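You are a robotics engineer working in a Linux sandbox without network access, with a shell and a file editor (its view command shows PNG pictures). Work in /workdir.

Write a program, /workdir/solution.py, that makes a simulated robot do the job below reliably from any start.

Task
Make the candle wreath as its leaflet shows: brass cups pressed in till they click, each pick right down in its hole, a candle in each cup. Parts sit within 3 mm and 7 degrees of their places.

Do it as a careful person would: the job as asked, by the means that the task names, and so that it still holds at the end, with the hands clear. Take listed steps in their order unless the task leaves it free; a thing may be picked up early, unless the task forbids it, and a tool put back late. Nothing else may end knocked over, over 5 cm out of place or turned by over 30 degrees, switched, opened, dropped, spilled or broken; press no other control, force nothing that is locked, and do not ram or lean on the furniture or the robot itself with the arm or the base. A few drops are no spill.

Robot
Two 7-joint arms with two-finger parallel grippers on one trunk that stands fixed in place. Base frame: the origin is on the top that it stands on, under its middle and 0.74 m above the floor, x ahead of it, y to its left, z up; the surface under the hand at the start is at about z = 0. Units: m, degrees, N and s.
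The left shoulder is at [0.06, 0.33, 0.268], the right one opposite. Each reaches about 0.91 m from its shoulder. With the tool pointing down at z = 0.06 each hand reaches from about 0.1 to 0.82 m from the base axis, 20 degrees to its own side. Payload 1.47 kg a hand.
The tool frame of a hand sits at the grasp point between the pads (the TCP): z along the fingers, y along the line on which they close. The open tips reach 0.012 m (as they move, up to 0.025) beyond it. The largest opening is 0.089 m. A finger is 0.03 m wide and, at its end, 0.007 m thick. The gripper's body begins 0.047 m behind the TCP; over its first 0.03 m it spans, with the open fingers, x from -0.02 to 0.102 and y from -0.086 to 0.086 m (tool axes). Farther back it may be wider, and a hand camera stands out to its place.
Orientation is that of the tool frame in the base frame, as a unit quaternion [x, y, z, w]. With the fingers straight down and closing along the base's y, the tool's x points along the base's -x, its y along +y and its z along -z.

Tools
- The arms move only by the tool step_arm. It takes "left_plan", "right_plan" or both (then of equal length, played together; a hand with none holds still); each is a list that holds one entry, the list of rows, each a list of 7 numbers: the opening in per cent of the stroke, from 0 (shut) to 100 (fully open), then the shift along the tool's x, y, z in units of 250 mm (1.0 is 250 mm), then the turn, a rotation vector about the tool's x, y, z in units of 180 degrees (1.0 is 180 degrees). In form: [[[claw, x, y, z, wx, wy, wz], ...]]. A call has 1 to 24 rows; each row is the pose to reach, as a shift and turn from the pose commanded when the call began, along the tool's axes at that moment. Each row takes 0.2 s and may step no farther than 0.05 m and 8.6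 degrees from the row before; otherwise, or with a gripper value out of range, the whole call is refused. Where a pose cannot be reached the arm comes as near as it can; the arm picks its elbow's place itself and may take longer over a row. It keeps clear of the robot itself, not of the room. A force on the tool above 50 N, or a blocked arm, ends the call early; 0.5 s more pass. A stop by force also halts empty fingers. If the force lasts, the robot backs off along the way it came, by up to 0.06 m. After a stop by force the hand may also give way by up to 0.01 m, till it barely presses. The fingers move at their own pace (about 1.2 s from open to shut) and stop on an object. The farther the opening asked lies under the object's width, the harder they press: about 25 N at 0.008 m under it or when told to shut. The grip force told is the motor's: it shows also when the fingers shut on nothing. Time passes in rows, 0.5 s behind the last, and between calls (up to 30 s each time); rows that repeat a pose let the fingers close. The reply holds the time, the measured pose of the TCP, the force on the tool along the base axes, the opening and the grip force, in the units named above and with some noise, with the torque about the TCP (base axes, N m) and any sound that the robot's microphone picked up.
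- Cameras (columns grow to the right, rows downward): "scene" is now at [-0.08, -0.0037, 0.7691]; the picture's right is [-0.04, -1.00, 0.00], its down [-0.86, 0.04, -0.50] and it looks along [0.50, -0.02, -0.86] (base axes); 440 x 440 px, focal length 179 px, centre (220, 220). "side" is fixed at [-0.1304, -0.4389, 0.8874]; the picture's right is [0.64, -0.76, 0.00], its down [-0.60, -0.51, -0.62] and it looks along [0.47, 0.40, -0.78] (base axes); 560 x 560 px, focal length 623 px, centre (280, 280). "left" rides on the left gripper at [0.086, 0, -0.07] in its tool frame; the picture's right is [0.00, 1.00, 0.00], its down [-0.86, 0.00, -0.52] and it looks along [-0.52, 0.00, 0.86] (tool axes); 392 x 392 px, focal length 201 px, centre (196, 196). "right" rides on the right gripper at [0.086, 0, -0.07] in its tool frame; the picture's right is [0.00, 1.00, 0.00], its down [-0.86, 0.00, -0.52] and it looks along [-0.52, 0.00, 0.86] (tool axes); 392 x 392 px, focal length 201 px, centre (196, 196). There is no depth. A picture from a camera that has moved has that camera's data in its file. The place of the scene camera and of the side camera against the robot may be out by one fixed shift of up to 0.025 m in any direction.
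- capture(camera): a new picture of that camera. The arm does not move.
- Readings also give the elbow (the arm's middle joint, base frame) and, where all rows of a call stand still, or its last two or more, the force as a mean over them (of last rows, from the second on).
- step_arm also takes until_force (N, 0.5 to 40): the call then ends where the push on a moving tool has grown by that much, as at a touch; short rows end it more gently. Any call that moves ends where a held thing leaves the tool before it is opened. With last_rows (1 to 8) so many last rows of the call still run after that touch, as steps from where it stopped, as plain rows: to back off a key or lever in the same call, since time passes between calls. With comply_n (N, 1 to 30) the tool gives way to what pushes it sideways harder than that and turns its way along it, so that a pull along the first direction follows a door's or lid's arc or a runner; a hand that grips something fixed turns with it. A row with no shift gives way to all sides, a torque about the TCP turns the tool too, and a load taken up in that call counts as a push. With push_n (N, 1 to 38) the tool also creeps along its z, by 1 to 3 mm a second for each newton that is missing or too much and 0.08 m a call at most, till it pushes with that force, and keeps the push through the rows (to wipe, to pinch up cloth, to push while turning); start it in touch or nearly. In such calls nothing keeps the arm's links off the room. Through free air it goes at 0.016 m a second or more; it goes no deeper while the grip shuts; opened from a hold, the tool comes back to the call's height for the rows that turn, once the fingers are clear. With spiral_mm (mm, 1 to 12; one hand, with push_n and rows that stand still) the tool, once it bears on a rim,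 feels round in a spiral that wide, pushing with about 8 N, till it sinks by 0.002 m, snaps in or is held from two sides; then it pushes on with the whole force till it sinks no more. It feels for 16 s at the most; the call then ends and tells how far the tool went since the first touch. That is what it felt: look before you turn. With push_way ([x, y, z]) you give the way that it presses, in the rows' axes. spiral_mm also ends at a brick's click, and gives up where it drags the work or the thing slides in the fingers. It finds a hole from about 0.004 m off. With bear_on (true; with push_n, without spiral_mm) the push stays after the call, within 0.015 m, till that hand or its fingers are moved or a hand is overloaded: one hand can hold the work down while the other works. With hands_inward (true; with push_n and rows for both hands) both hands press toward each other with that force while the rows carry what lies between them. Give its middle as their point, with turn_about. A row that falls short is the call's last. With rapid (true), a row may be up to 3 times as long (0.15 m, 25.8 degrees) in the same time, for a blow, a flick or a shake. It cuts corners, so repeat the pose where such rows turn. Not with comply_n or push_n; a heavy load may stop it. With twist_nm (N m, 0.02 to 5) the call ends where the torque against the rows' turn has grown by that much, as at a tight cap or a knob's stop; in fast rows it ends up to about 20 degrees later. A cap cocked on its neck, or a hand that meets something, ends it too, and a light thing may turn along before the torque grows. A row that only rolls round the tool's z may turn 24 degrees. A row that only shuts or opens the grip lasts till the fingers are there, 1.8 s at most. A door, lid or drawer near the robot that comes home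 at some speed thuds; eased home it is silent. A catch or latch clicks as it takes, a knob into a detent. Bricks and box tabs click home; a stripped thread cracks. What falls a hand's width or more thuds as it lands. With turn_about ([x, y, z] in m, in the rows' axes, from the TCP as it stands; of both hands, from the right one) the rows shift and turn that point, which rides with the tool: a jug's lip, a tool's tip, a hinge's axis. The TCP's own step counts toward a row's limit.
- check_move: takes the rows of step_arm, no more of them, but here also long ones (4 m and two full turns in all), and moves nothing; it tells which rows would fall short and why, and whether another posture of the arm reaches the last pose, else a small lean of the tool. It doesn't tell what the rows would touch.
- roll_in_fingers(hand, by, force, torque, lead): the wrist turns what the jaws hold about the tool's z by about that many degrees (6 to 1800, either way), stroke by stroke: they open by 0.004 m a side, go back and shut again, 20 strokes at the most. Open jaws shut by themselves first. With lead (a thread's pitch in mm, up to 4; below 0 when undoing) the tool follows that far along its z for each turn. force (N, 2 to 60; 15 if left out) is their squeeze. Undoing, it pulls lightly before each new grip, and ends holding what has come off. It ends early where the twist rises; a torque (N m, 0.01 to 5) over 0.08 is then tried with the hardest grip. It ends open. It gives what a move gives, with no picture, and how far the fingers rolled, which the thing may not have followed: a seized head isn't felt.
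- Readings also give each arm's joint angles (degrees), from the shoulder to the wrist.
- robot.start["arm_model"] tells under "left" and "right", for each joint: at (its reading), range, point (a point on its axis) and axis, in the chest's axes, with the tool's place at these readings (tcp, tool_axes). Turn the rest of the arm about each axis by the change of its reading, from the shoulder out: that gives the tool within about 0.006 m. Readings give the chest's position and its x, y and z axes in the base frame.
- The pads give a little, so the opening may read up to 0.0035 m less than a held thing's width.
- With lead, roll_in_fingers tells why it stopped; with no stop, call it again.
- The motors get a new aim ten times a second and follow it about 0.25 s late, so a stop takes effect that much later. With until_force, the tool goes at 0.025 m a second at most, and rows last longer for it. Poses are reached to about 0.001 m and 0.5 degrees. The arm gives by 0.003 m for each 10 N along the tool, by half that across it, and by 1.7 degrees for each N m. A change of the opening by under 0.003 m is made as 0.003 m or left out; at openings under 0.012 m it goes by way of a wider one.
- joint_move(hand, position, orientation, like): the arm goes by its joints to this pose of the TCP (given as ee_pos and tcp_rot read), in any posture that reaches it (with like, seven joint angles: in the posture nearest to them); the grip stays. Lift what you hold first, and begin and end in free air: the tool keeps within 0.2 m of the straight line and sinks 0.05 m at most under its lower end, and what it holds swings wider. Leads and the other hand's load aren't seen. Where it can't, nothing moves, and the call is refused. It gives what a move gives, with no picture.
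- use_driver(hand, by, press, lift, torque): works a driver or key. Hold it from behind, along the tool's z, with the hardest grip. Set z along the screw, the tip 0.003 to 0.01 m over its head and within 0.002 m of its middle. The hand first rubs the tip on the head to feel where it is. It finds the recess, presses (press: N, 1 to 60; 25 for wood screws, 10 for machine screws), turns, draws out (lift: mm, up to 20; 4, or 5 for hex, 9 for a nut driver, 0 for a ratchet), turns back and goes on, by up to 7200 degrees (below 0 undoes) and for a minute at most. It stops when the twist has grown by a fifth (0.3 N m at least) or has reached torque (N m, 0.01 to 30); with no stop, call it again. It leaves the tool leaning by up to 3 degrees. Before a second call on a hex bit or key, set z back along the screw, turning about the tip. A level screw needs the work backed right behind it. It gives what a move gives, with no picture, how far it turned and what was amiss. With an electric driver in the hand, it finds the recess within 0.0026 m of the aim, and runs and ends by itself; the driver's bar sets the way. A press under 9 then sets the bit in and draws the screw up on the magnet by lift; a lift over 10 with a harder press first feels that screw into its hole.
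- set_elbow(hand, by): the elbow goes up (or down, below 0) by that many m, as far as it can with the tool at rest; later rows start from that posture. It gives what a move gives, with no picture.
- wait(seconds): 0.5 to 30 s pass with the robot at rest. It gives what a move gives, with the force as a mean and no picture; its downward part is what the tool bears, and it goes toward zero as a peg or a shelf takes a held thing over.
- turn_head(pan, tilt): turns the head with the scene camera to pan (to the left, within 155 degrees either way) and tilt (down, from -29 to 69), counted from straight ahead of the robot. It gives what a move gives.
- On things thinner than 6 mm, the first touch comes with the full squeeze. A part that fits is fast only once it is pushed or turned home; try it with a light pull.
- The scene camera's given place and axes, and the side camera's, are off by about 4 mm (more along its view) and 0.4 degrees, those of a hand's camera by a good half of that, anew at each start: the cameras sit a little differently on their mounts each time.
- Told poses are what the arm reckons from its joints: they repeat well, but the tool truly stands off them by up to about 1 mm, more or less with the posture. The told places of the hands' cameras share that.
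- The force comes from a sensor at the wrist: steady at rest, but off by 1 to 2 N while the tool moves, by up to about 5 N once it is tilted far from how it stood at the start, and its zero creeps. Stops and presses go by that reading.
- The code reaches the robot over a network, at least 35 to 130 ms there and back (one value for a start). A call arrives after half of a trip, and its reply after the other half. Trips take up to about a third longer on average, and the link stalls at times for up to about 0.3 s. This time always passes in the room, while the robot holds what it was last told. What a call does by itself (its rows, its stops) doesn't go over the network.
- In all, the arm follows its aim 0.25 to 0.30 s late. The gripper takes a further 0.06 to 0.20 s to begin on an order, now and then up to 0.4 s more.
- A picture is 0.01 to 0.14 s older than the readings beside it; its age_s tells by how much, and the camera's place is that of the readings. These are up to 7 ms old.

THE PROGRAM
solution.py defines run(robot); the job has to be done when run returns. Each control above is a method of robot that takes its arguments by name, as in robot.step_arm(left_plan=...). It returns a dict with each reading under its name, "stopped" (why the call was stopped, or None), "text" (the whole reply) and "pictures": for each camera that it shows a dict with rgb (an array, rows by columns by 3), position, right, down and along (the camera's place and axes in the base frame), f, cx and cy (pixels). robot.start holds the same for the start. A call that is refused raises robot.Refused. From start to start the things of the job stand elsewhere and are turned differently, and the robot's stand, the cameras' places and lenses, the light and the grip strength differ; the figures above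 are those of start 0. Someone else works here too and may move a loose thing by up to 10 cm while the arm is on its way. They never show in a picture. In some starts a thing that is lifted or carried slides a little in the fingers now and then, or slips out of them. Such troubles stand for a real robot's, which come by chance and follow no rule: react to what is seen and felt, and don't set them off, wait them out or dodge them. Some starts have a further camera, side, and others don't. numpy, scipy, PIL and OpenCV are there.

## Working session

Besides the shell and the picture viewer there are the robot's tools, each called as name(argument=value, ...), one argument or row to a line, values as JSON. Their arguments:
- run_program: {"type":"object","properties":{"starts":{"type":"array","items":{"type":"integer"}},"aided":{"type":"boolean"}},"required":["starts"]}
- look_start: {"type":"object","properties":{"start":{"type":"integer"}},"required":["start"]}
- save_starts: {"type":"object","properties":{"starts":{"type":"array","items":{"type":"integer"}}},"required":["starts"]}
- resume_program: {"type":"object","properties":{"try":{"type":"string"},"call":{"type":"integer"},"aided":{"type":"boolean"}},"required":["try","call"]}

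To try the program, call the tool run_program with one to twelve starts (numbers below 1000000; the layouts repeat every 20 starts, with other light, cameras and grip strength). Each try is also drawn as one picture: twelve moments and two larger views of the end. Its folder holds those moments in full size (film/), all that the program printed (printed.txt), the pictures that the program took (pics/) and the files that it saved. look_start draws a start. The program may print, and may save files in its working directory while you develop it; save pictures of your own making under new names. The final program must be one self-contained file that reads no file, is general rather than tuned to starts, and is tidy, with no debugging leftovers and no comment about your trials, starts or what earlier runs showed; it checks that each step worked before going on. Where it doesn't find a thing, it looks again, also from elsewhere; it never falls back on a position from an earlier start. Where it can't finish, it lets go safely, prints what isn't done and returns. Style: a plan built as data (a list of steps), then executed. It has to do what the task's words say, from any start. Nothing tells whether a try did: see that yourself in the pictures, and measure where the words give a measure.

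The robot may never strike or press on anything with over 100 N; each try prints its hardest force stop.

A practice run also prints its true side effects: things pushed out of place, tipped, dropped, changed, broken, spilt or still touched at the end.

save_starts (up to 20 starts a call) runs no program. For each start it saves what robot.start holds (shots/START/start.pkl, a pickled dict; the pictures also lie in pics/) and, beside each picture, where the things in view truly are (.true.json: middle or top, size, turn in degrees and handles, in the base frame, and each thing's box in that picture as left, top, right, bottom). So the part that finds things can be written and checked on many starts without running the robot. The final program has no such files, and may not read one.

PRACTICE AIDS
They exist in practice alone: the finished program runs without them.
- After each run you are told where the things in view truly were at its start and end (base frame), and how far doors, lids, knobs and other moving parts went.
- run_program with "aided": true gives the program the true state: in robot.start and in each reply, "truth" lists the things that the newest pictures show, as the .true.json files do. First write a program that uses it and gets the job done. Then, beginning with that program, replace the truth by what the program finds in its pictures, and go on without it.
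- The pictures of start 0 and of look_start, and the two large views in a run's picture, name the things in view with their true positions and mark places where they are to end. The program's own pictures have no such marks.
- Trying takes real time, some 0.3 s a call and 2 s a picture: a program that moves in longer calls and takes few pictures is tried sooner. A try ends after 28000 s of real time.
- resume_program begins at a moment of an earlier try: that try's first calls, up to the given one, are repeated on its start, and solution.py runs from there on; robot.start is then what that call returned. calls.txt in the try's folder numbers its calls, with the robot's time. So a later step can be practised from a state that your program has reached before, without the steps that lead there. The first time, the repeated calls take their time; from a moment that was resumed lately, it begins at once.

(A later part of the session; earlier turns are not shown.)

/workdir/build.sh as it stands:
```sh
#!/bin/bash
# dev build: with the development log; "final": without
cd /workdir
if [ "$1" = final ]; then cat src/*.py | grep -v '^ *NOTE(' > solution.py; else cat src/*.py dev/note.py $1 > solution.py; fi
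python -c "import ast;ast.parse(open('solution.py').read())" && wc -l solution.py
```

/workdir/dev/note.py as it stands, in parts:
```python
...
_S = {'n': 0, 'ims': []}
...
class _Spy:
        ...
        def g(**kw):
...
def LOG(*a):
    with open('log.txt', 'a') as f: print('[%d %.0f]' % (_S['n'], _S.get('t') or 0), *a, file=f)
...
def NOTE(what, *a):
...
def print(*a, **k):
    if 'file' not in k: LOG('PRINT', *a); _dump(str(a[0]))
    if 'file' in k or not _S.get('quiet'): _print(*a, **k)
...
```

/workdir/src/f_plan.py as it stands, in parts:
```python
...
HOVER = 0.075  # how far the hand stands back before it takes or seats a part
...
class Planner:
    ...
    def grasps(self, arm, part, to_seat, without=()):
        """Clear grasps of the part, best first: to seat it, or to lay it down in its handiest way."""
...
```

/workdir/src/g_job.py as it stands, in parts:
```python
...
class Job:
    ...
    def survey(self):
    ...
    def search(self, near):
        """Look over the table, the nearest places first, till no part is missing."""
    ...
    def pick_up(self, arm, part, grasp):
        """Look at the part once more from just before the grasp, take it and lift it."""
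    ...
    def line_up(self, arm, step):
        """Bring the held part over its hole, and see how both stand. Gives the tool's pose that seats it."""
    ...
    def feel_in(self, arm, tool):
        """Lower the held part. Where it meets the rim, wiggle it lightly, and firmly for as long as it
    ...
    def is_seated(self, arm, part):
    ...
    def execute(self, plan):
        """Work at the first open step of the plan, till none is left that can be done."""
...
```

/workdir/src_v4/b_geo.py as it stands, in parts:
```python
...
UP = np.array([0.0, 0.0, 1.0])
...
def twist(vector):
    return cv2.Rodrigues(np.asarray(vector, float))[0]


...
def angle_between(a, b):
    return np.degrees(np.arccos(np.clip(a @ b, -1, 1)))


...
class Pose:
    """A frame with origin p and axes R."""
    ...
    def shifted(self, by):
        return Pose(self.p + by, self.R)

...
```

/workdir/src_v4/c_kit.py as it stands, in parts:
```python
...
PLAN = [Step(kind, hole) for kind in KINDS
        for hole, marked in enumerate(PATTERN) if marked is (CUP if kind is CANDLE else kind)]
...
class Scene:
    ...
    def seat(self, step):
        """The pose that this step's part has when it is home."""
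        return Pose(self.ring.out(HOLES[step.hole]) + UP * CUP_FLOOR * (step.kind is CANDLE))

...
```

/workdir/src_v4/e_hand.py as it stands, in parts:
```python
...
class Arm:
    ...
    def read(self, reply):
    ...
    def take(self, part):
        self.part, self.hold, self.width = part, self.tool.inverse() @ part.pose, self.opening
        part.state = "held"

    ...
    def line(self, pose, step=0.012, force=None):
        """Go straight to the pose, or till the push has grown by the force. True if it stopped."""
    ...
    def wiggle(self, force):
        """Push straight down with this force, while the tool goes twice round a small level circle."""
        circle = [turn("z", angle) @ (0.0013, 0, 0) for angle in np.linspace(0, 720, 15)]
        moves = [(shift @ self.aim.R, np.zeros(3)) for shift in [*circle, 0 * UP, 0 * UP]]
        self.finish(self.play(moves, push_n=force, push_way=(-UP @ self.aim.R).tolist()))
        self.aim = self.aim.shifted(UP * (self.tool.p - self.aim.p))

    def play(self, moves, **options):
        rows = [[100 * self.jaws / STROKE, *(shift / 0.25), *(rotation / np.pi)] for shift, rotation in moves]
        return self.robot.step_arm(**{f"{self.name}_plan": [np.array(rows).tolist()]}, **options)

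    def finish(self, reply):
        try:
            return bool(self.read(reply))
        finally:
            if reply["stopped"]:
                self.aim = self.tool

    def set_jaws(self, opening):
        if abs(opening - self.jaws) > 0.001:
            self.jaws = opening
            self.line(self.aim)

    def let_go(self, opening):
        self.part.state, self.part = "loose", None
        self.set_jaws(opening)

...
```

run_program(
  starts=[51,40,49,58,54],
)

```text
start 51: the program ran to its end; ended at 313 s after 168 calls; force stops 0; side effects: none; picture: runs/017_start51/film.png
truly, at the start (base frame, m): red candle middle [0.435, -0.195, 0.055], turned -90.0 degrees; boxwood pick middle [0.225, -0.195, 0.045], turned -90.0 degrees; sunflower pick middle [0.365, -0.125, 0.039], turned -90.0 degrees; eucalyptus pick middle [0.295, -0.195, 0.045], turned -90.0 degrees; red candle middle [0.435, -0.125, 0.055], turned -90.0 degrees; boxwood pick middle [0.225, -0.125, 0.045], turned -90.0 degrees; check pompom pick middle [0.365, -0.195, 0.045], turned -90.0 degrees; eucalyptus pick middle [0.295, -0.125, 0.045], turned -90.0 degrees; red candle middle [0.435, 0.365, 0.055], turned -90.0 degrees; boxwood pick middle [0.225, 0.365, 0.045], turned -90.0 degrees; sunflower pick middle [0.365, 0.295, 0.039], turned -90.0 degrees; eucalyptus pick middle [0.295, 0.365, 0.045], turned -90.0 degrees; red candle middle [0.435, 0.295, 0.055], turned -90.0 degrees; boxwood pick middle [0.225, 0.295, 0.045], turned -90.0 degrees; check pompom pick middle [0.365, 0.365, 0.045], turned -90.0 degrees; eucalyptus pick middle [0.295, 0.295, 0.045], turned -90.0 degrees
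truly, at the end (base frame, m): red candle middle [0.435, -0.195, 0.055], turned -90.0 degrees; boxwood pick middle [0.225, -0.195, 0.045], turned -90.0 degrees; sunflower pick middle [0.365, -0.125, 0.039], turned -90.0 degrees; eucalyptus pick middle [0.295, -0.195, 0.045], turned -90.0 degrees; red candle middle [0.435, -0.125, 0.055], turned -90.0 degrees; boxwood pick middle [0.225, -0.125, 0.045], turned -90.0 degrees; check pompom pick middle [0.365, -0.195, 0.045], turned -90.0 degrees; eucalyptus pick middle [0.295, -0.125, 0.045], turned -90.0 degrees; red candle middle [0.435, 0.365, 0.055], turned -90.0 degrees; boxwood pick middle [0.225, 0.365, 0.045], turned -90.0 degrees; sunflower pick middle [0.365, 0.295, 0.039], turned -90.0 degrees; eucalyptus pick middle [0.295, 0.365, 0.045], turned -90.0 degrees; red candle middle [0.435, 0.295, 0.055], turned -90.0 degrees; boxwood pick middle [0.225, 0.295, 0.045], turned -90.0 degrees; check pompom pick middle [0.365, 0.365, 0.045], turned -90.0 degrees; eucalyptus pick middle [0.295, 0.295, 0.045], turned -90.0 degrees

start 40: the program ran to its end; ended at 288 s after 149 calls; force stops 0; side effects: none; picture: runs/017_start40/film.png
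truly, at the start (base frame, m): red candle middle [0.435, -0.295, 0.055], turned -90.0 degrees; boxwood pick middle [0.225, -0.295, 0.045], turned -90.0 degrees; sunflower pick middle [0.365, -0.225, 0.039], turned -90.0 degrees; eucalyptus pick middle [0.295, -0.295, 0.045], turned -90.0 degrees; red candle middle [0.435, -0.225, 0.055], turned -90.0 degrees; boxwood pick middle [0.225, -0.225, 0.045], turned -90.0 degrees; check pompom pick middle [0.365, -0.295, 0.045], turned -90.0 degrees; eucalyptus pick middle [0.295, -0.225, 0.045], turned -90.0 degrees; red candle middle [0.435, 0.265, 0.055], turned -90.0 degrees; boxwood pick middle [0.225, 0.265, 0.045], turned -90.0 degrees; sunflower pick middle [0.365, 0.195, 0.039], turned -90.0 degrees; eucalyptus pick middle [0.295, 0.265, 0.045], turned -90.0 degrees; red candle middle [0.435, 0.195, 0.055], turned -90.0 degrees; boxwood pick middle [0.225, 0.195, 0.045], turned -90.0 degrees; check pompom pick middle [0.365, 0.265, 0.045], turned -90.0 degrees; eucalyptus pick middle [0.295, 0.195, 0.045], turned -90.0 degrees
truly, at the end (base frame, m): red candle middle [0.435, -0.295, 0.055], turned -90.0 degrees; boxwood pick middle [0.225, -0.295, 0.045], turned -90.0 degrees; sunflower pick middle [0.365, -0.225, 0.039], turned -90.0 degrees; eucalyptus pick middle [0.295, -0.295, 0.045], turned -90.0 degrees; red candle middle [0.435, -0.225, 0.055], turned -90.0 degrees; boxwood pick middle [0.225, -0.225, 0.045], turned -90.0 degrees; check pompom pick middle [0.365, -0.295, 0.045], turned -90.0 degrees; eucalyptus pick middle [0.295, -0.225, 0.045], turned -90.0 degrees; red candle middle [0.435, 0.265, 0.055], turned -90.0 degrees; boxwood pick middle [0.225, 0.265, 0.045], turned -90.0 degrees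; sunflower pick middle [0.365, 0.195, 0.039], turned -90.0 degrees; eucalyptus pick middle [0.295, 0.265, 0.045], turned -90.0 degrees; red candle middle [0.435, 0.195, 0.055], turned -90.0 degrees; boxwood pick middle [0.225, 0.195, 0.045], turned -90.0 degrees; check pompom pick middle [0.365, 0.265, 0.045], turned -90.0 degrees; eucalyptus pick middle [0.295, 0.195, 0.045], turned -90.0 degrees

start 49: the program ran to its end; ended at 260 s after 138 calls; force stops 0; side effects: none; picture: runs/017_start49/film.png
truly, at the start (base frame, m): red candle middle [0.485, -0.345, 0.055], turned -90.0 degrees; boxwood pick middle [0.275, -0.345, 0.045], turned -90.0 degrees; sunflower pick middle [0.415, -0.275, 0.039], turned -90.0 degrees; eucalyptus pick middle [0.345, -0.345, 0.045], turned -90.0 degrees; red candle middle [0.485, -0.275, 0.055], turned -90.0 degrees; boxwood pick middle [0.275, -0.275, 0.045], turned -90.0 degrees; check pompom pick middle [0.415, -0.345, 0.045], turned -90.0 degrees; eucalyptus pick middle [0.345, -0.275, 0.045], turned -90.0 degrees; red candle middle [0.485, 0.215, 0.055], turned -90.0 degrees; boxwood pick middle [0.275, 0.215, 0.045], turned -90.0 degrees; sunflower pick middle [0.415, 0.145, 0.039], turned -90.0 degrees; eucalyptus pick middle [0.345, 0.215, 0.045], turned -90.0 degrees; red candle middle [0.485, 0.145, 0.055], turned -90.0 degrees; boxwood pick middle [0.275, 0.145, 0.045], turned -90.0 degrees; check pompom pick middle [0.415, 0.215, 0.045], turned -90.0 degrees; eucalyptus pick middle [0.345, 0.145, 0.045], turned -90.0 degrees
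truly, at the end (base frame, m): red candle middle [0.485, -0.345, 0.055], turned -90.0 degrees; boxwood pick middle [0.275, -0.345, 0.045], turned -90.0 degrees; sunflower pick middle [0.415, -0.275, 0.039], turned -90.0 degrees; eucalyptus pick middle [0.345, -0.345, 0.045], turned -90.0 degrees; red candle middle [0.485, -0.275, 0.055], turned -90.0 degrees; boxwood pick middle [0.275, -0.275, 0.045], turned -90.0 degrees; check pompom pick middle [0.415, -0.345, 0.045], turned -90.0 degrees; eucalyptus pick middle [0.345, -0.275, 0.045], turned -90.0 degrees; red candle middle [0.485, 0.215, 0.055], turned -90.0 degrees; boxwood pick middle [0.275, 0.215, 0.045], turned -90.0 degrees; sunflower pick middle [0.415, 0.145, 0.039], turned -90.0 degrees; eucalyptus pick middle [0.345, 0.215, 0.045], turned -90.0 degrees; red candle middle [0.485, 0.145, 0.055], turned -90.0 degrees; boxwood pick middle [0.275, 0.145, 0.045], turned -90.0 degrees; check pompom pick middle [0.415, 0.215, 0.045], turned -90.0 degrees; eucalyptus pick middle [0.345, 0.145, 0.045], turned -90.0 degrees

start 58: the program ran to its end; ended at 274 s after 152 calls; force stops 0; side effects: none; picture: runs/017_start58/film.png
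truly, at the start (base frame, m): red candle middle [0.485, -0.195, 0.055], turned -90.0 degrees; boxwood pick middle [0.275, -0.195, 0.045], turned -90.0 degrees; sunflower pick middle [0.415, -0.125, 0.039], turned -90.0 degrees; eucalyptus pick middle [0.345, -0.195, 0.045], turned -90.0 degrees; red candle middle [0.485, -0.125, 0.055], turned -90.0 degrees; boxwood pick middle [0.275, -0.125, 0.045], turned -90.0 degrees; check pompom pick middle [0.415, -0.195, 0.045], turned -90.0 degrees; eucalyptus pick middle [0.345, -0.125, 0.045], turned -90.0 degrees; red candle middle [0.485, 0.365, 0.055], turned -90.0 degrees; boxwood pick middle [0.275, 0.365, 0.045], turned -90.0 degrees; sunflower pick middle [0.415, 0.295, 0.039], turned -90.0 degrees; eucalyptus pick middle [0.345, 0.365, 0.045], turned -90.0 degrees; red candle middle [0.485, 0.295, 0.055], turned -90.0 degrees; boxwood pick middle [0.268, 0.231, 0.024], turned 84.0 degrees; check pompom pick middle [0.415, 0.365, 0.045], turned -90.0 degrees; eucalyptus pick middle [0.345, 0.295, 0.045], turned -90.0 degrees
truly, at the end (base frame, m): red candle middle [0.485, -0.195, 0.055], turned -90.0 degrees; boxwood pick middle [0.275, -0.195, 0.045], turned -90.0 degrees; sunflower pick middle [0.415, -0.125, 0.039], turned -90.0 degrees; eucalyptus pick middle [0.345, -0.195, 0.045], turned -90.0 degrees; red candle middle [0.485, -0.125, 0.055], turned -90.0 degrees; boxwood pick middle [0.275, -0.125, 0.045], turned -90.0 degrees; check pompom pick middle [0.415, -0.195, 0.045], turned -90.0 degrees; eucalyptus pick middle [0.345, -0.125, 0.045], turned -90.0 degrees; red candle middle [0.485, 0.365, 0.055], turned -90.0 degrees; boxwood pick middle [0.275, 0.365, 0.045], turned -90.0 degrees;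 sunflower pick middle [0.415, 0.295, 0.039], turned -90.0 degrees; eucalyptus pick middle [0.345, 0.365, 0.045], turned -90.0 degrees; red candle middle [0.485, 0.295, 0.055], turned -90.0 degrees; boxwood pick middle [0.386, 0.56, 0.015], turned -108.0 degrees; check pompom pick middle [0.415, 0.365, 0.045], turned -90.0 degrees; eucalyptus pick middle [0.345, 0.295, 0.045], turned -90.0 degrees

start 54: the program ran to its end; ended at 345 s after 180 calls; force stops 0; side effects: none; picture: runs/017_start54/film.png
truly, at the start (base frame, m): red candle middle [0.485, -0.245, 0.055], turned -90.0 degrees; boxwood pick middle [0.275, -0.245, 0.045], turned -90.0 degrees; sunflower pick middle [0.415, -0.175, 0.039], turned -90.0 degrees; eucalyptus pick middle [0.345, -0.245, 0.045], turned -90.0 degrees; red candle middle [0.485, -0.175, 0.055], turned -90.0 degrees; boxwood pick middle [0.275, -0.175, 0.045], turned -90.0 degrees; check pompom pick middle [0.415, -0.245, 0.045], turned -90.0 degrees; eucalyptus pick middle [0.345, -0.175, 0.045], turned -90.0 degrees; red candle middle [0.485, 0.315, 0.055], turned -90.0 degrees; boxwood pick middle [0.275, 0.315, 0.045], turned -90.0 degrees; sunflower pick middle [0.415, 0.245, 0.039], turned -90.0 degrees; eucalyptus pick middle [0.345, 0.315, 0.045], turned -90.0 degrees; red candle middle [0.485, 0.245, 0.055], turned -90.0 degrees; boxwood pick middle [0.275, 0.245, 0.045], turned -90.0 degrees; check pompom pick middle [0.415, 0.315, 0.045], turned -90.0 degrees; eucalyptus pick middle [0.345, 0.245, 0.045], turned -90.0 degrees
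truly, at the end (base frame, m): red candle middle [0.485, -0.245, 0.055], turned -90.0 degrees; boxwood pick middle [0.275, -0.245, 0.045], turned -90.0 degrees; sunflower pick middle [0.415, -0.175, 0.039], turned -90.0 degrees; eucalyptus pick middle [0.345, -0.245, 0.045], turned -90.0 degrees; red candle middle [0.485, -0.175, 0.055], turned -90.0 degrees; boxwood pick middle [0.275, -0.175, 0.045], turned -90.0 degrees; check pompom pick middle [0.415, -0.245, 0.045], turned -90.0 degrees; eucalyptus pick middle [0.345, -0.175, 0.045], turned -90.0 degrees; red candle middle [0.485, 0.315, 0.055], turned -90.0 degrees; boxwood pick middle [0.275, 0.315, 0.045], turned -90.0 degrees; sunflower pick middle [0.415, 0.245, 0.039], turned -90.0 degrees; eucalyptus pick middle [0.345, 0.315, 0.045], turned -90.0 degrees; red candle middle [0.485, 0.245, 0.055], turned -90.0 degrees; boxwood pick middle [0.275, 0.245, 0.045], turned -90.0 degrees; check pompom pick middle [0.415, 0.315, 0.045], turned -90.0 degrees; eucalyptus pick middle [0.345, 0.245, 0.045], turned -90.0 degrees
```

```bash
cd /workdir; for s in 51 40 49 58 54; do echo "=== $s"; grep -v "   ! step_arm 18\|stem" runs/017_start$s/log.txt | cut -c1-130; done
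```

```text
=== 51
[42 67] examine brass cup (-77.0 -405.9 11.5) az89 el88.3 0.90 0.95 
[48 76] examine brass cup (21.4 -409.6 12.8) az94 el87.8 0.95 0.96 
[56 90] examine brass cup (-40.1 413.3 18.9) az90 el-13.2 0.83 0.94 
[62 99] examine brass cup (80.6 410.2 13.7) az83 el31.3 0.89 0.96 
[62 99] == step 0 brass cup 2
[65 104] pick loose (80.8 410.8 13.5) moved (0.2 0.6 -0.1) 0.95 0.96 
[68 110] grip left opening 0.0293 skew 6 lean 53 depth 9.7 F [0.2, 0.4, 0.1]
[73 117] hand moved (0.1 -0.0 0.8) tilt 0.8 0.98 0.85 op 0.0293 
[73 117] seat (0.0 -0.9) yaw -0.06
[75 124] touch at (0.4 0.8 1.7) F [-0.4, 0.7, 1.9] True
[76 127] press at (-0.0 1.7 -1.5) F [-1.0, 2.2, 1.3] True
[78 131] == step 1 brass cup 6
[82 137] pick loose (-39.9 413.7 18.8) moved (0.2 0.4 -0.2) 0.87 0.94 
[85 142] grip left opening 0.0289 skew 95 lean 7 depth 8.3 F [-0.1, 0.0, 0.0]
[89 153] lay (-0.0 477.1 18.6) az90 el-12.1 off -0.7 lean 7 F [0.1, 0.3, -0.2]
[98 167] examine brass cup (-0.0 477.3 18.3) az91 el-12.1 0.83 0.93 
[98 167] == step 1 brass cup 6
[101 173] pick loose (-0.2 477.2 18.3) moved (-0.2 -0.1 -0.0) 0.83 0.86 
[104 179] grip left opening 0.0293 skew 90 lean 12 depth 5.6 F [0.5, 0.1, 0.4]
[109 194] lay (-0.1 499.3 11.4) az-89 el44.1 off -2.1 lean 44 F [0.1, -0.1, 0.1]
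[118 208] examine brass cup (-0.6 499.8 10.3) az-89 el44.3 0.89 0.97 
[118 208] == step 1 brass cup 6
[121 214] pick loose (-0.9 499.3 10.2) moved (-0.3 -0.5 -0.1) 0.93 0.96 
[124 220] grip left opening 0.0289 skew 6 lean 40 depth 10.4 F [0.0, -0.3, -0.1]
[128 226] hand moved (0.3 0.2 3.1) tilt 0.3 0.99 0.86 op 0.0289 
[128 226] seat (-0.3 0.4) yaw 0.01
[130 233] touch at (-0.5 0.2 0.4) F [-1.5, 0.5, 1.2] True
[131 236] press at (-0.1 -0.2 -2.0) F [-2.2, 1.1, 3.0] True
[132 239]    ! step_arm 30 heard snap stopped stopped in row 12 (left hand): the force on the tool changed by as much as was asked
[132 239] press at (-0.2 -0.0 -3.0) F [-2.9, 1.3, 2.2] True
[134 244] == step 2 brass cup 10
[139 252] pick loose (-76.5 -406.1 11.5) moved (0.5 -0.2 0.0) 0.95 0.98 
[142 258] grip right opening 0.0289 skew 24 lean 26 depth 8.9 F [1.2, 0.6, 2.2]
[145 262] hand moved (0.4 -0.1 0.2) tilt 0.8 0.94 0.82 op 0.0289 
[145 262] seat (0.2 1.0) yaw 0.03
[147 269] touch at (0.2 1.2 9.6) F [0.7, 1.1, -0.2] True
[148 273] wiggle at (0.3 0.8 2.8) F [0.8, -0.2, 2.9] False
[149 276] press at (0.3 0.7 2.7) F [0.7, -0.5, 3.2] True
[150 279]    ! step_arm 30 heard None stopped stopped in row 14 (right hand): the force on the tool changed by as much as was aske
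[150 279] press at (0.3 0.5 2.3) F [0.5, -0.8, 3.2] True
[153 283] check loose (-78.3 -77.8 33.3) moved (0.2 0.0 1.3) 0.95 0.96 
[153 283] == step 3 brass cup 14
[156 287] pick loose (21.0 -409.4 12.8) moved (-0.3 0.2 0.1) 0.95 0.97 
[159 292] grip right opening 0.0289 skew 0 lean 2 depth 10.2 F [0.2, 0.1, 0.2]
[163 298] hand moved (-0.1 -0.0 1.6) tilt 0.1 0.98 0.80 op 0.0289 
[163 298] seat (0.3 -0.3) yaw 0.11
[165 306] touch at (0.1 1.0 2.0) F [0.0, 0.0, 0.7] True
[166 310] press at (-0.5 1.9 -1.9) F [-1.0, 1.8, 0.2] True
=== 40
[42 69] examine brass cup (-52.2 -410.6 18.3) az-92 el-13.4 0.82 0.93 
[48 78] examine brass cup (80.6 -411.2 13.5) az-90 el30.4 0.90 0.97 
[56 92] examine brass cup (79.1 407.7 12.4) az107 el88.2 0.95 0.98 
[56 92] == step 0 brass cup 2
[59 96] pick racked (-34.6 350.6 28.0) moved (0.4 0.6 0.0) 0.97 0.97 
[62 102] grip left opening 0.0292 skew 6 lean 6 depth 10.4 F [0.1, -0.1, 0.3]
[67 114] hand moved (0.1 0.2 -2.0) tilt 0.2 0.97 0.39 op 0.0292 
[67 114] seat (-0.1 1.0) yaw -0.14
[69 121] touch at (0.3 -0.4 3.5) F [-0.2, 0.4, 1.2] True
[70 125] wiggle at (-0.2 -0.0 3.6) F [-0.2, 0.2, 2.9] False
[71 129] wiggle at (0.2 -0.1 3.5) F [0.0, -0.8, 4.7] False
[72 132] press at (0.2 -0.4 1.9) F [0.1, -0.6, 0.5] True
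[74 136] == step 1 brass cup 6
[80 145] pick loose (79.5 407.2 12.5) moved (0.4 -0.5 0.1) 0.90 0.92 
[83 151] grip left opening 0.0292 skew 0 lean 2 depth 10.0 F [-0.3, 0.3, 0.7]
[87 156] hand moved (-0.1 0.3 1.7) tilt 0.1 0.98 0.85 op 0.0292 
[87 156] seat (-0.3 -0.3) yaw 0.07
[89 164] touch at (0.2 -0.6 1.0) F [-0.1, -0.1, 0.7] True
[90 167] press at (0.3 -1.0 -2.7) F [-1.1, -2.3, -0.2] True
[92 171] == step 2 brass cup 10
[98 184] pick loose (-52.1 -410.9 18.2) moved (0.1 -0.3 -0.1) 0.84 0.93 
[101 189] grip right opening 0.0292 skew 89 lean 13 depth 6.5 F [0.0, 0.2, 0.4]
[105 202] lay (9.3 -490.1 13.1) az-179 el44.0 off -0.3 lean 44 F [0.0, -0.5, 0.8]
[117 221] examine brass cup (11.3 -489.2 10.0) az-179 el45.1 0.89 0.96 
[117 221] == step 2 brass cup 10
[120 226] pick loose (80.5 -410.8 13.6) moved (-0.1 0.4 0.1) 0.96 0.98 
[123 232] grip right opening 0.0288 skew 42 lean 17 depth 9.4 F [0.3, -2.5, 0.9]
[127 238] hand moved (-0.8 0.0 -0.8) tilt 0.6 0.97 0.86 op 0.0288 
[127 238] seat (0.7 -1.7) yaw 0.17
[129 244] touch at (-0.4 0.7 8.8) F [-0.9, -0.4, -0.1] True
[130 248] wiggle at (0.2 -0.4 2.1) F [-1.8, -0.9, 3.9] False
[131 250] press at (-0.3 -0.8 0.2) F [-1.0, -1.0, 1.2] True
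[133 254] == step 3 brass cup 14
[137 262] pick loose (11.7 -488.8 10.0) moved (0.4 0.4 -0.0) 0.88 0.94 
[140 268] grip right opening 0.0292 skew 24 lean 25 depth 4.1 F [0.5, 0.7, 0.6]
[144 274] hand moved (0.4 0.1 1.2) tilt 1.3 0.97 0.78 op 0.0292 
[144 274] seat (-1.3 0.8) yaw 0.20
[146 281] touch at (-0.7 0.7 1.5) F [-0.7, -0.1, 2.3] True
[147 284] press at (-1.6 1.5 -1.6) F [-2.4, 0.4, 2.1] True
=== 49
[42 69] examine brass cup (-115.1 -417.9 19.3) az-78 el-15.6 0.79 0.92 
[48 78] examine brass cup (4.1 -413.2 12.0) az-115 el89.0 0.95 0.95 
[48 78] == step 0 brass cup 2
[52 85] pick racked (33.8 350.6 28.0) moved (-1.2 0.6 0.0) 0.98 0.98 
[55 90] grip left opening 0.0291 skew 0 lean 0 depth 9.8 F [-0.1, 0.0, 0.5]
[58 95] hand moved (-0.3 -0.2 0.3) tilt 0.1 0.97 0.84 op 0.0291 
[58 95] seat (-0.5 0.5) yaw -0.06
[60 102] touch at (-0.1 -0.4 1.0) F [-0.8, 0.3, 0.9] True
[61 105] press at (0.1 -0.4 -1.4) F [-1.2, 0.5, 0.8] True
[63 109] == step 1 brass cup 6
[66 112] pick racked (-36.4 350.5 28.0) moved (-1.4 0.5 0.0) 0.98 0.98 
[69 118] grip left opening 0.0291 skew 0 lean 0 depth 10.0 F [0.2, -0.4, 0.6]
[72 122] hand moved (-0.3 -0.1 0.4) tilt 0.0 0.97 0.84 op 0.0291 
[72 122] seat (0.1 -0.7) yaw 0.03
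[74 130] touch at (-0.5 -0.1 0.6) F [-0.4, 0.3, 1.0] True
[75 133] press at (-0.5 0.0 -1.5) F [-0.1, 0.2, 0.6] True
[77 137] == step 2 brass cup 10
[81 142] pick loose (4.1 -413.3 11.9) moved (0.0 -0.1 -0.0) 0.94 0.96 
[84 148] grip right opening 0.0288 skew 0 lean 1 depth 9.8 F [0.4, 0.2, 0.6]
[88 153] hand moved (-0.3 0.1 0.8) tilt 0.2 0.96 0.83 op 0.0288 
[88 153] seat (0.9 -0.2) yaw 0.01
[90 160] touch at (0.4 -0.0 1.6) F [0.5, 0.4, 1.2] True
[91 164] press at (0.5 0.5 -2.1) F [-0.1, -0.2, 0.7] True
[93 167] == step 3 brass cup 14
[97 174] pick loose (-115.3 -418.4 19.1) moved (-0.1 -0.5 -0.2) 0.80 0.91 
[100 180] grip right opening 0.0291 skew 89 lean 16 depth 6.6 F [-0.2, 0.4, 0.8]
[105 196] lay (-8.9 -490.4 11.8) az0 el44.1 off -1.6 lean 43 F [0.0, 0.1, 1.2]
[116 213] examine brass cup (-8.9 -490.9 9.6) az2 el44.6 0.87 0.96 
[116 213] == step 3 brass cup 14
[123 227] pick loose (-9.2 -490.9 9.5) moved (-0.3 0.1 -0.1) 0.91 0.96 
[126 233] grip right opening 0.0288 skew 6 lean 40 depth 10.6 F [-0.3, 0.6, 0.0]
[133 246] hand moved (0.1 0.1 0.7) tilt 0.2 0.94 0.08 op 0.0288 
[133 246] seat (-0.3 0.5) yaw -0.10
[135 254] touch at (0.9 -0.3 2.2) F [2.8, -0.5, -0.5] True
[136 257] press at (2.3 -0.5 0.4) F [3.0, -0.3, 1.5] True
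=== 58
[42 69] examine brass cup (18.6 -416.9 12.3) az113 el89.5 0.94 0.98 
[49 82] examine brass cup (-39.6 405.0 12.8) az85 el88.2 0.96 0.98 
[55 92] examine boxwood pick (-113.1 160.8 24.1) az-82 el8.7 0.94 0.96 
[55 92] == step 0 brass cup 2
[58 97] pick unsure (-113.2 160.3 24.0) moved (-0.1 -0.6 -0.1) 0.95 0.96 
[61 103] grip left opening 0.0377 skew 70 lean 12 depth 8.7 F [-0.1, 0.1, 0.1]
[68 116] lay (14.4 464.9 16.2) az119 el20.0 off 8.3 lean 3 F [-0.1, 0.0, -0.1]
[77 130] examine boxwood pick (17.8 464.6 8.5) az139 el18.5 0.94 0.94 
[77 130] == step 0 brass cup 2
[80 135] pick racked (34.8 350.0 28.0) moved (-0.2 0.0 0.0) 0.96 0.98 
[83 141] grip left opening 0.0287 skew 0 lean 0 depth 9.8 F [-0.1, 0.5, 0.3]
[87 147] hand moved (-0.2 0.1 -0.3) tilt 0.4 0.98 0.80 op 0.0287 
[87 147] seat (0.3 -0.5) yaw -0.02
[89 154] touch at (-0.2 0.2 1.8) F [-0.9, 0.6, 0.8] True
[90 157] press at (-0.0 0.3 0.1) F [-1.4, 1.0, 0.6] True
[92 160] == step 1 brass cup 6
[96 165] pick loose (-40.0 404.4 12.8) moved (-0.4 -0.5 -0.1) 0.97 0.96 
[99 171] grip left opening 0.0293 skew 0 lean 2 depth 9.9 F [-0.3, -0.2, 0.4]
[103 176] hand moved (-0.5 -0.2 -0.1) tilt 0.5 0.93 0.84 op 0.0293 
[103 176] seat (0.0 -0.1) yaw 0.09
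[105 184] touch at (-0.0 -0.3 3.1) F [-0.6, -0.1, 0.9] True
[106 186] press at (-0.4 -0.9 -1.2) F [-0.7, -0.1, 0.8] True
[108 190] == step 2 brass cup 10
[112 195] pick racked (-35.8 -349.0 28.0) moved (-0.8 1.0 0.0) 0.96 0.96 
[115 200] grip right opening 0.0293 skew 0 lean 0 depth 10.1 F [0.3, -0.7, -0.3]
[118 206] hand moved (-0.4 -0.1 1.1) tilt 0.1 0.94 0.84 op 0.0293 
[118 206] seat (-0.9 1.6) yaw 0.08
[120 214] touch at (-0.3 0.1 0.4) F [-0.5, -0.4, 0.5] True
[121 216] press at (-0.1 -0.3 -1.3) F [-2.3, -1.1, -1.0] True
[123 220] == step 3 brass cup 14
[126 223] pick loose (18.7 -416.6 12.3) moved (0.1 0.4 -0.0) 0.95 0.96 
[128 228] PRINT Setback: the fingers met something on their way to the brass cup.
[128 228] == step 3 brass cup 14
[136 242] examine brass cup (18.5 -416.7 12.3) az26 el89.8 0.94 0.98 
[139 246] pick loose (18.8 -416.6 12.3) moved (0.3 0.1 0.0) 0.98 0.96 
[142 252] grip right opening 0.0287 skew 0 lean 0 depth 9.4 F [0.0, -0.1, -0.2]
[146 257] hand moved (-0.1 0.0 0.7) tilt 0.3 0.98 0.54 op 0.0287 
[146 257] seat (0.5 -0.5) yaw 0.02
[148 263] touch at (0.7 -1.6 11.2) F [0.1, -0.2, -1.1] True
[149 267] wiggle at (0.9 -0.2 1.5) F [0.1, 1.9, 2.4] False
[150 270] press at (0.9 0.1 -1.6) F [1.4, 3.5, -1.2] True
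=== 54
[42 71] examine brass cup (48.9 -428.7 12.2) az77 el89.5 0.95 0.97 
[48 82] examine brass cup (-27.1 -415.8 12.1) az25 el89.4 0.96 0.97 
[54 91] examine brass cup (-30.7 -365.9 26.3) az19 el0.6 0.56 0.83 
[60 101] examine brass cup (-46.1 -350.3 2.8) az-133 el14.9 0.27 0.32 
[68 116] examine brass cup (-44.0 421.9 18.5) az93 el-11.9 0.83 0.94 
[75 128] examine brass cup (38.9 406.8 12.8) az-104 el88.5 0.93 0.97 
[75 128] == step 0 brass cup 2
[78 132] pick loose (38.0 406.2 12.7) moved (-0.9 -0.6 -0.1) 0.96 0.96 
[81 138] grip left opening 0.0288 skew 0 lean 1 depth 9.8 F [0.4, 0.1, 0.1]
[85 144] hand moved (-0.5 -0.2 -0.2) tilt 0.2 0.94 0.82 op 0.0288 
[85 144] seat (0.7 0.9) yaw -0.16
[87 152] touch at (0.4 -0.7 3.3) F [-0.4, 0.1, 0.4] True
[88 155] press at (-0.4 -0.8 -0.7) F [-0.9, 0.4, 1.1] True
[90 159] == step 1 brass cup 6
[94 166] pick loose (-44.2 422.4 18.4) moved (-0.2 0.5 -0.1) 0.84 0.90 
[97 172] grip left opening 0.0291 skew 90 lean 12 depth 5.8 F [0.4, 0.1, 0.0]
[101 185] lay (8.1 485.6 13.1) az149 el44.3 off -0.3 lean 44 F [1.6, -1.5, 0.4]
[111 200] examine brass cup (10.0 484.3 10.1) az150 el43.7 0.87 0.95 
[111 200] == step 1 brass cup 6
[116 212] pick loose (9.0 484.4 10.0) moved (-1.0 0.1 -0.1) 0.92 0.95 
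[119 218] grip left opening 0.0288 skew 6 lean 40 depth 9.8 F [-0.4, 0.9, -0.5]
[124 225] hand moved (0.2 -0.2 2.6) tilt 0.1 0.98 0.85 op 0.0288 
[124 225] seat (-0.4 -0.4) yaw -0.12
[126 233] touch at (-0.9 0.2 0.3) F [-0.6, 0.5, 0.5] True
[127 236] press at (-0.5 -0.6 -1.8) F [-2.2, 1.2, 3.1] True
[128 239]    ! step_arm 30 heard None stopped stopped in row 14 (left hand): the force on the tool changed by as much as was asked
[128 239] press at (-0.4 -0.4 -2.5) F [-1.8, 0.8, 2.7] True
[131 243] check loose (-78.2 79.6 33.6) moved (0.0 0.3 1.6) 0.96 0.95 
[131 243] == step 2 brass cup 10
[135 249] pick loose (-27.2 -415.7 12.1) moved (-0.1 0.1 -0.0) 0.97 0.97 
[137 254] PRINT Setback: the fingers met something on their way to the brass cup.
[137 254] == step 2 brass cup 10
[145 268] examine brass cup (-27.2 -415.9 12.2) az-14 el89.1 0.96 0.97 
[148 272] pick loose (-27.0 -416.0 12.2) moved (0.2 -0.1 0.0) 0.96 0.92 
[151 278] grip right opening 0.0288 skew 0 lean 1 depth 10.1 F [-0.2, 0.3, -0.1]
[156 288] hand moved (-0.2 -0.4 0.1) tilt 0.2 0.96 0.82 op 0.0288 
[156 288] seat (-0.5 -1.5) yaw 0.16
[158 296] touch at (0.1 0.6 2.3) F [0.0, 0.1, 0.2] True
[159 299] press at (0.5 0.8 -1.1) F [0.1, 0.5, -0.1] True
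[161 303] == step 3 brass cup 14
[166 312] pick loose (48.9 -428.2 12.2) moved (-0.0 0.5 0.0) 0.97 0.98 
[169 318] grip right opening 0.0291 skew 0 lean 0 depth 10.2 F [0.1, -0.1, -0.1]
[175 330] hand moved (-0.0 -0.2 -0.9) tilt 0.1 0.96 0.28 op 0.0291 
[175 330] seat (-0.2 0.2) yaw 0.24
[177 338] touch at (0.5 0.4 3.4) F [-0.2, 0.2, 0.2] True
[178 341] press at (0.6 0.7 0.0) F [0.5, 1.0, 0.2] True
```

```bash
cd /workdir; cat > dev/t49.py <<'E'
import glob,re,sys,collections
C=collections.Counter(); rows=[]
for f in sorted(glob.glob('/workdir/runs/*/log.txt')):
    run=f.split('/')[-2]
    if int(run[:3])<int(sys.argv[1]): continue
    txt=open(f).read()
    for blk in re.split(r'(?=\[\d+ \d+\] == step)',txt):
        if 'brass cup' not in blk.split('\n')[0] or ' press at' not in blk and 'snap' not in blk: continue
        ev=re.findall(r'! step_arm (\S+) heard (\S+)',blk); key=' '.join(f'{a}:{b}' for a,b in ev); C[key]+=1
        if 'snap' not in key or '30' in key: rows.append((run,key,blk))
for k,v in C.most_common(): print(v,k)
for run,key,blk in rows:
    print('--',run,key); print('\n'.join(l[:110] for l in blk.split('\n') if re.search('grip|hand|touch|wiggle|press|check|pick ',l)))
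E
python dev/t49.py 9 | cut -c1-120 | head -230
```

```text
107 18:snap
7 18:None 30:snap
7 18:None 30:None
3 15:None 18:snap
1 15:None 18:None 30:snap
1 15:None 18:None 30:None
-- 012_start23 18:None 30:snap
[170 308] pick loose (-45.4 -414.1 10.7) moved (-0.4 1.3 0.3) 0.94 0.98 
[173 313] grip right opening 0.0289 skew 18 lean 28 F [0.3, -0.5, 2.0]
[177 320] hand moved (-0.3 -0.2 0.3) tilt 0.7 0.97 0.77 op 0.0289 
[179 326] touch at (-0.6 0.5 7.8) F [-0.2, 0.8, -0.3] True
[180 330] wiggle at (0.1 0.4 0.6) F [-3.3, -0.4, 5.9] False
[181 332]    ! step_arm 18 heard None stopped stopped in row 7 (right hand): the force on the tool changed by 
[181 332] press at (0.0 0.3 1.0) F [-0.7, -0.5, 3.1] True
[182 335]    ! step_arm 30 heard snap stopped stopped in row 12 (right hand): the force on the tool changed by
[182 335] press at (0.1 0.3 -0.0) F [-1.1, -0.4, 1.4] True
-- 012_start23 18:None 30:None
[189 346] pick loose (52.7 -413.7 9.7) moved (-0.3 -0.2 -0.0) 0.93 0.94 
[192 352] grip right opening 0.0289 skew 24 lean 23 F [-0.8, -0.5, 3.4]
[196 358] hand moved (0.8 0.1 1.9) tilt 0.9 0.98 0.76 op 0.0289 
[198 365] touch at (-0.2 -0.2 1.4) F [-2.0, -0.8, 1.9] True
[199 368]    ! step_arm 18 heard None stopped stopped in row 11 (right hand): the force on the tool changed by
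[199 368] press at (-0.6 -0.5 0.4) F [-1.1, -0.4, 3.4] True
[200 371]    ! step_arm 30 heard None stopped stopped in row 14 (right hand): the force on the tool changed by
[200 371] press at (0.3 0.4 -0.6) F [-0.9, -0.1, 3.2] True
[203 375] check loose (79.0 -78.1 34.3) moved (-0.1 -0.0 2.3) 0.93 0.93 
-- 012_start33 18:None 30:None
[167 290] pick loose (8.2 483.3 9.6) moved (-0.4 0.6 -0.1) 0.93 0.95 
[170 296] grip left opening 0.0288 skew 6 lean 40 F [0.4, 0.2, 1.5]
[175 303] hand moved (0.0 0.2 0.8) tilt 0.4 0.98 0.83 op 0.0283 
[177 310] touch at (-0.6 0.5 1.3) F [-1.0, 1.2, 0.5] True
[178 313]    ! step_arm 18 heard None stopped stopped in row 9 (left hand): the force on the tool changed by a
[178 313] press at (-0.3 0.9 0.2) F [-1.9, 2.1, 3.0] True
[179 316]    ! step_arm 30 heard None stopped stopped in row 13 (left hand): the force on the tool changed by 
[179 316] press at (-0.3 0.8 -0.0) F [-2.0, 2.5, 3.7] True
[182 320] check loose (-78.1 77.4 33.8) moved (-0.0 0.2 1.8) 0.97 0.96 
-- 012_start35 18:None 30:None
[139 259] pick loose (-12.3 411.1 13.1) moved (-0.1 0.6 -0.1) 0.95 0.96 
[142 265] grip left opening 0.0288 skew 12 lean 46 F [1.4, 0.8, 1.0]
[147 272] hand moved (0.2 -0.1 0.8) tilt 0.9 0.97 0.84 op 0.0288 
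[149 280] touch at (0.5 0.8 1.6) F [0.1, 2.1, 1.6] True
[150 283]    ! step_arm 18 heard None stopped stopped in row 12 (left hand): the force on the tool changed by 
[150 283] press at (0.6 0.2 -0.9) F [-0.9, 2.6, 3.3] True
[151 287]    ! step_arm 30 heard None stopped stopped in row 15 (left hand): the force on the tool changed by 
[151 287] press at (0.4 0.0 -1.9) F [-0.9, 2.7, 3.2] True
[154 291] check loose (78.1 78.1 34.4) moved (0.2 0.0 2.4) 0.97 0.97 
-- 013_start22 18:None 30:None
[173 322] pick loose (11.2 -484.8 9.7) moved (1.1 1.1 0.3) 0.94 0.97 
[176 328] grip right opening 0.0292 skew 18 lean 29 depth 6.4 F [-0.3, -0.2, 0.5]
[180 334] hand moved (0.4 -0.0 -2.5) tilt 1.2 0.97 0.75 op 0.0292 
[182 341] touch at (-0.8 0.4 5.2) F [-1.1, 0.0, 0.6] True
[183 345] wiggle at (-0.4 0.8 5.1) F [-4.2, -1.0, 6.9] False
[184 349]    ! step_arm 18 heard None stopped stopped in row 16 (right hand): the force on the tool changed by
[184 349] press at (0.5 2.0 1.3) F [-0.9, 1.2, 0.8] True
[185 353]    ! step_arm 30 heard None stopped stopped in row 16 (right hand): the force on the tool changed by
[185 353] press at (0.3 1.9 0.9) F [-2.0, 1.0, 1.1] True
[188 356] check loose (76.7 -80.5 29.4) moved (-0.4 -0.4 -2.6) 0.96 0.99 
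-- 013_start36 18:None 30:None
[163 308] pick loose (22.1 -243.7 38.6) moved (0.2 0.1 0.1) 0.93 0.96 
[166 314] grip right opening 0.0288 skew 24 lean 37 depth 5.8 F [-1.5, -0.3, 3.8]
[170 319] hand moved (0.3 0.3 -2.2) tilt 2.7 0.94 0.82 op 0.0288 
[172 326] touch at (0.7 1.0 10.7) F [0.4, 2.3, 1.1] True
[173 330] wiggle at (-0.4 1.0 4.3) F [-1.6, 1.5, 5.1] False
[174 332]    ! step_arm 18 heard None stopped stopped in row 8 (right hand): the force on the tool changed by 
[174 332] press at (-0.6 1.1 4.1) F [-1.2, -0.1, 4.6] True
[175 335]    ! step_arm 30 heard None stopped stopped in row 13 (right hand): the force on the tool changed by
[175 335] press at (-0.8 1.0 4.1) F [-2.0, 1.7, 5.9] True
[178 340] check loose (-78.6 -79.0 30.6) moved (-0.8 0.5 -1.4) 0.93 0.97 
-- 013_start39 18:None 30:snap
[108 190] pick loose (-9.4 480.9 10.2) moved (-0.6 0.3 -0.1) 0.92 0.95 
[111 196] grip left opening 0.0292 skew 0 lean 45 depth 10.3 F [-0.6, 0.3, 0.2]
[116 204] hand moved (-0.0 -0.3 3.1) tilt 0.3 0.98 0.86 op 0.0292 
[118 211] touch at (-0.4 0.2 0.5) F [-1.7, 1.0, 0.3] True
[119 214]    ! step_arm 18 heard None stopped stopped in row 12 (left hand): the force on the tool changed by 
[119 214] press at (-0.3 -0.3 -1.1) F [-2.0, 1.6, 2.0] True
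[120 218]    ! step_arm 30 heard snap stopped stopped in row 15 (left hand): the force on the tool changed by 
[120 218] press at (-1.0 0.4 -3.8) F [-1.1, 1.0, 0.6] True
-- 013_start39 18:None 30:snap
[181 326] pick loose (11.7 -490.8 10.2) moved (-0.0 0.1 -0.1) 0.92 0.96 
[184 332] grip right opening 0.0288 skew 0 lean 46 depth 10.2 F [-1.3, 0.7, 1.0]
[189 340] hand moved (-0.1 0.1 1.4) tilt 0.1 0.99 0.76 op 0.0288 
[191 346] touch at (-0.1 -0.1 7.7) F [-1.0, 0.5, -0.3] True
[192 350] wiggle at (0.2 0.4 -0.3) F [-4.5, -1.0, 7.1] False
[193 353]    ! step_arm 18 heard None stopped stopped in row 10 (right hand): the force on the tool changed by
[193 353] press at (-0.1 0.7 0.5) F [-3.0, -0.2, 3.2] True
[194 357]    ! step_arm 30 heard snap stopped stopped in row 16 (right hand): the force on the tool changed by
[194 357] press at (-0.6 0.2 -2.4) F [-2.1, -0.4, 0.8] True
-- 015_start21 18:None 30:snap
[273 544] pick loose (-77.3 -480.0 10.0) moved (0.1 -0.1 -0.1) 0.84 0.89 
[276 550] grip right opening 0.0293 skew 42 lean 10 depth 9.6 F [-0.8, 0.2, 0.4]
[279 555] hand moved (0.1 0.0 0.2) tilt 0.1 0.93 0.05 op 0.0293 
[281 562] touch at (-0.8 -0.7 3.4) F [-1.0, -1.0, -0.4] True
[282 565]    ! step_arm 18 heard None stopped stopped in row 9 (right hand): the force on the tool changed by 
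[282 565] press at (-0.4 -0.7 2.4) F [-2.3, -2.1, 3.1] True
[283 568]    ! step_arm 30 heard snap stopped stopped in row 13 (right hand): the force on the tool changed by
[283 568] press at (-0.9 -1.1 0.5) F [-2.3, -2.3, 0.5] True
-- 015_start28 15:None 18:None 30:snap
[134 271]    ! step_arm 15 heard None stopped stopped in row 9 (left hand): the force on the tool changed by a
[143 286] pick loose (9.6 483.2 10.1) moved (-0.5 0.5 -0.1) 0.90 0.94 
[146 292] grip left opening 0.0288 skew 0 lean 46 depth 9.8 F [-0.3, -0.5, 0.3]
[151 300] hand moved (-0.0 -0.1 2.1) tilt 0.3 0.98 0.85 op 0.0288 
[153 307] touch at (-1.0 0.6 -0.2) F [-1.2, 0.9, 1.0] True
[154 309]    ! step_arm 18 heard None stopped stopped in row 10 (left hand): the force on the tool changed by 
[154 309] press at (-1.0 -0.2 -1.0) F [-1.9, 2.3, 2.9] True
[155 313]    ! step_arm 30 heard snap stopped stopped in row 15 (left hand): the force on the tool changed by 
[155 313] press at (-1.3 0.4 -3.6) F [-0.9, 1.3, 1.3] True
-- 015_start30 18:None 30:snap
[125 232] pick loose (-26.6 -417.6 10.5) moved (0.1 0.1 -0.1) 0.84 0.93 
[128 237] grip right opening 0.0289 skew 30 lean 19 depth 9.6 F [-0.2, 0.3, 1.1]
[133 245] hand moved (0.3 -0.1 0.8) tilt 0.7 0.97 0.74 op 0.0289 
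[135 252] touch at (0.1 -0.8 2.6) F [1.3, -1.8, -1.0] True
[136 254]    ! step_arm 18 heard None stopped stopped in row 9 (right hand): the force on the tool changed by 
[136 254] press at (0.4 -0.9 1.7) F [0.0, -2.2, 2.8] True
[137 257]    ! step_arm 30 heard snap stopped stopped in row 12 (right hand): the force on the tool changed by
[137 257] press at (0.1 -1.7 -0.4) F [0.5, -3.6, 1.9] True
-- 015_start33 18:None 30:snap
[147 263] pick loose (-58.2 -409.3 13.0) moved (0.7 -0.4 -0.1) 0.87 0.91 
[150 269] grip right opening 0.0283 skew 42 lean 20 depth 8.0 F [-0.2, -0.5, -0.6]
[155 276] hand moved (-1.0 -0.2 -1.0) tilt 0.6 0.93 0.17 op 0.0283 
[157 283] touch at (-0.1 -1.3 1.3) F [-0.5, -2.0, 3.3] True
[158 286]    ! step_arm 18 heard None stopped stopped in row 9 (right hand): the force on the tool changed by 
[158 286] press at (0.4 -1.1 0.7) F [-0.9, -2.5, 5.7] True
[159 289]    ! step_arm 30 heard snap stopped stopped in row 14 (right hand): the force on the tool changed by
[159 289] press at (-0.0 -1.6 -1.8) F [-0.3, -1.6, 3.3] True
-- 015_start35 15:None 18:None 30:None
[98 183]    ! step_arm 15 heard None stopped stopped in row 9 (left hand): the force on the tool changed by as
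[108 200] pick loose (-11.8 411.2 13.0) moved (0.1 0.7 -0.1) 0.95 0.97 
[111 206] grip left opening 0.0288 skew 6 lean 53 depth 7.8 F [-0.2, 0.7, 0.4]
[115 212] hand moved (0.1 0.0 1.2) tilt 0.8 0.98 0.86 op 0.0288 
[117 220] touch at (0.4 0.9 1.1) F [0.0, 1.9, 0.7] True
[118 223]    ! step_arm 18 heard None stopped stopped in row 13 (left hand): the force on the tool changed by 
[118 223] press at (0.1 0.2 -1.7) F [-0.9, 2.8, 3.2] True
[119 227]    ! step_arm 30 heard None stopped stopped in row 14 (left hand): the force on the tool changed by 
[119 227] press at (0.1 0.2 -2.9) F [-0.9, 2.7, 2.9] True
[122 231] check loose (-78.5 76.6 34.2) moved (0.2 0.0 2.2) 0.97 0.98 
-- 017_start51 18:None 30:snap
[121 214] pick loose (-0.9 499.3 10.2) moved (-0.3 -0.5 -0.1) 0.93 0.96 
[124 220] grip left opening 0.0289 skew 6 lean 40 depth 10.4 F [0.0, -0.3, -0.1]
[128 226] hand moved (0.3 0.2 3.1) tilt 0.3 0.99 0.86 op 0.0289 
[130 233] touch at (-0.5 0.2 0.4) F [-1.5, 0.5, 1.2] True
[131 236]    ! step_arm 18 heard None stopped stopped in row 11 (left hand): the force on the tool changed by 
[131 236] press at (-0.1 -0.2 -2.0) F [-2.2, 1.1, 3.0] True
[132 239]    ! step_arm 30 heard snap stopped stopped in row 12 (left hand): the force on the tool changed by 
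[132 239] press at (-0.2 -0.0 -3.0) F [-2.9, 1.3, 2.2] True
-- 017_start51 18:None 30:None
[139 252] pick loose (-76.5 -406.1 11.5) moved (0.5 -0.2 0.0) 0.95 0.98 
[142 258] grip right opening 0.0289 skew 24 lean 26 depth 8.9 F [1.2, 0.6, 2.2]
[145 262] hand moved (0.4 -0.1 0.2) tilt 0.8 0.94 0.82 op 0.0289 
[147 269] touch at (0.2 1.2 9.6) F [0.7, 1.1, -0.2] True
[148 273] wiggle at (0.3 0.8 2.8) F [0.8, -0.2, 2.9] False
[149 276]    ! step_arm 18 heard None stopped stopped in row 10 (right hand): the force on the tool changed by
[149 276] press at (0.3 0.7 2.7) F [0.7, -0.5, 3.2] True
[150 279]    ! step_arm 30 heard None stopped stopped in row 14 (right hand): the force on the tool changed by
[150 279] press at (0.3 0.5 2.3) F [0.5, -0.8, 3.2] True
[153 283] check loose (-78.3 -77.8 33.3) moved (0.2 0.0 1.3) 0.95 0.96 
-- 017_start54 18:None 30:None
[116 212] pick loose (9.0 484.4 10.0) moved (-1.0 0.1 -0.1) 0.92 0.95 
[119 218] grip left opening 0.0288 skew 6 lean 40 depth 9.8 F [-0.4, 0.9, -0.5]
[124 225] hand moved (0.2 -0.2 2.6) tilt 0.1 0.98 0.85 op 0.0288 
[126 233] touch at (-0.9 0.2 0.3) F [-0.6, 0.5, 0.5] True
[127 236]    ! step_arm 18 heard None stopped stopped in row 11 (left hand): the force on the tool changed by 
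[127 236] press at (-0.5 -0.6 -1.8) F [-2.2, 1.2, 3.1] True
[128 239]    ! step_arm 30 heard None stopped stopped in row 14 (left hand): the force on the tool changed by 
[128 239] press at (-0.4 -0.4 -2.5) F [-1.8, 0.8, 2.7] True
[131 243] check loose (-78.2 79.6 33.6) moved (0.0 0.3 1.6) 0.96 0.95 
```

```bash
cd /workdir; cat > dev/ex12.py <<'E'
# harness: jam cups on purpose, and try remedies
_S['quiet']=True
def _run(robot):
    job=Job(robot); _S['job']=job; job.survey()
    rng=np.random.default_rng(int(robot.start['left_ee_pos'][0]*1e4+robot.start['right_ee_pos'][1]*1e6)%2**31)
    step=PLAN[0]; job.execute([step]); part=job.done.pop(step); arm=job.arms[0]
    ways=['regrip','wiggle','comply']; k=int(rng.integers(3))
    for trial in range(12):
        part.state='racked'; part.pose=job.scene.seat(step); arm.heard=''
        want=rng.choice([0,6,24,36])
        grasp=next(g for g in job.planner.grasps(arm,part,True) if angle_between(-g.tool.z,UP)>want-1)
        job.pick_up(arm,part,grasp); LOG('pulled',arm.heard); arm.heard=''
        tool=job.line_up(arm,step); seat=job.scene.seat(step)
        ang=rng.uniform(1.5,5)*rng.choice([-1,1]); ax='y' if rng.random()<0.7 else 'x'
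        a=tool.R[:,1] if ax=='y' else np.cross(tool.R[:,1],UP); Rr=twist(a*np.radians(ang)); piv=seat.p-UP*0.006
        tool=Pose(piv+Rr@(tool.p-piv),Rr@tool.R); arm.line(tool.shifted(UP*0.05))
        ok=job.feel_in(arm,tool)
        def press(f):
            arm.line(arm.aim.shifted(UP*-0.016),0.001,force=f); NOTE('press',arm,tool); return 'snap' in arm.heard
        res='direct' if 'snap' in arm.heard or press(18) else None
        if not res:
            way=ways[k%3]; k+=1
            if way=='regrip':
                p=arm.part; arm.let_go(arm.width+0.009); arm.set_jaws(0); arm.take(p); good=press(25)
            elif way=='wiggle':
                arm.wiggle(20); NOTE('wiggle',arm,tool); good='snap' in arm.heard
            else:
                arm.finish(arm.play([(0*UP,0*UP)]*15,push_n=20,comply_n=1.5,push_way=(-UP@arm.aim.R).tolist())); arm.aim=arm.tool; NOTE('wiggle',arm,tool); good='snap' in arm.heard
            res=way+(' OK' if good else ' FAIL')
            if not good: res+=' then30 %s'%press(30)
        LOG('RESULT lean',want,ax,'%.1f'%ang,'in',ok,res)
        arm.let_go(arm.width+0.009); part.pose=job.scene.seat(step); arm.line(arm.aim.shifted(-tool.z*HOVER),0.008)
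        h=arm.heard; arm.heard=''; job.is_seated(arm,part)
E
./build.sh dev/ex12.py
```

```text
1604 solution.py
```

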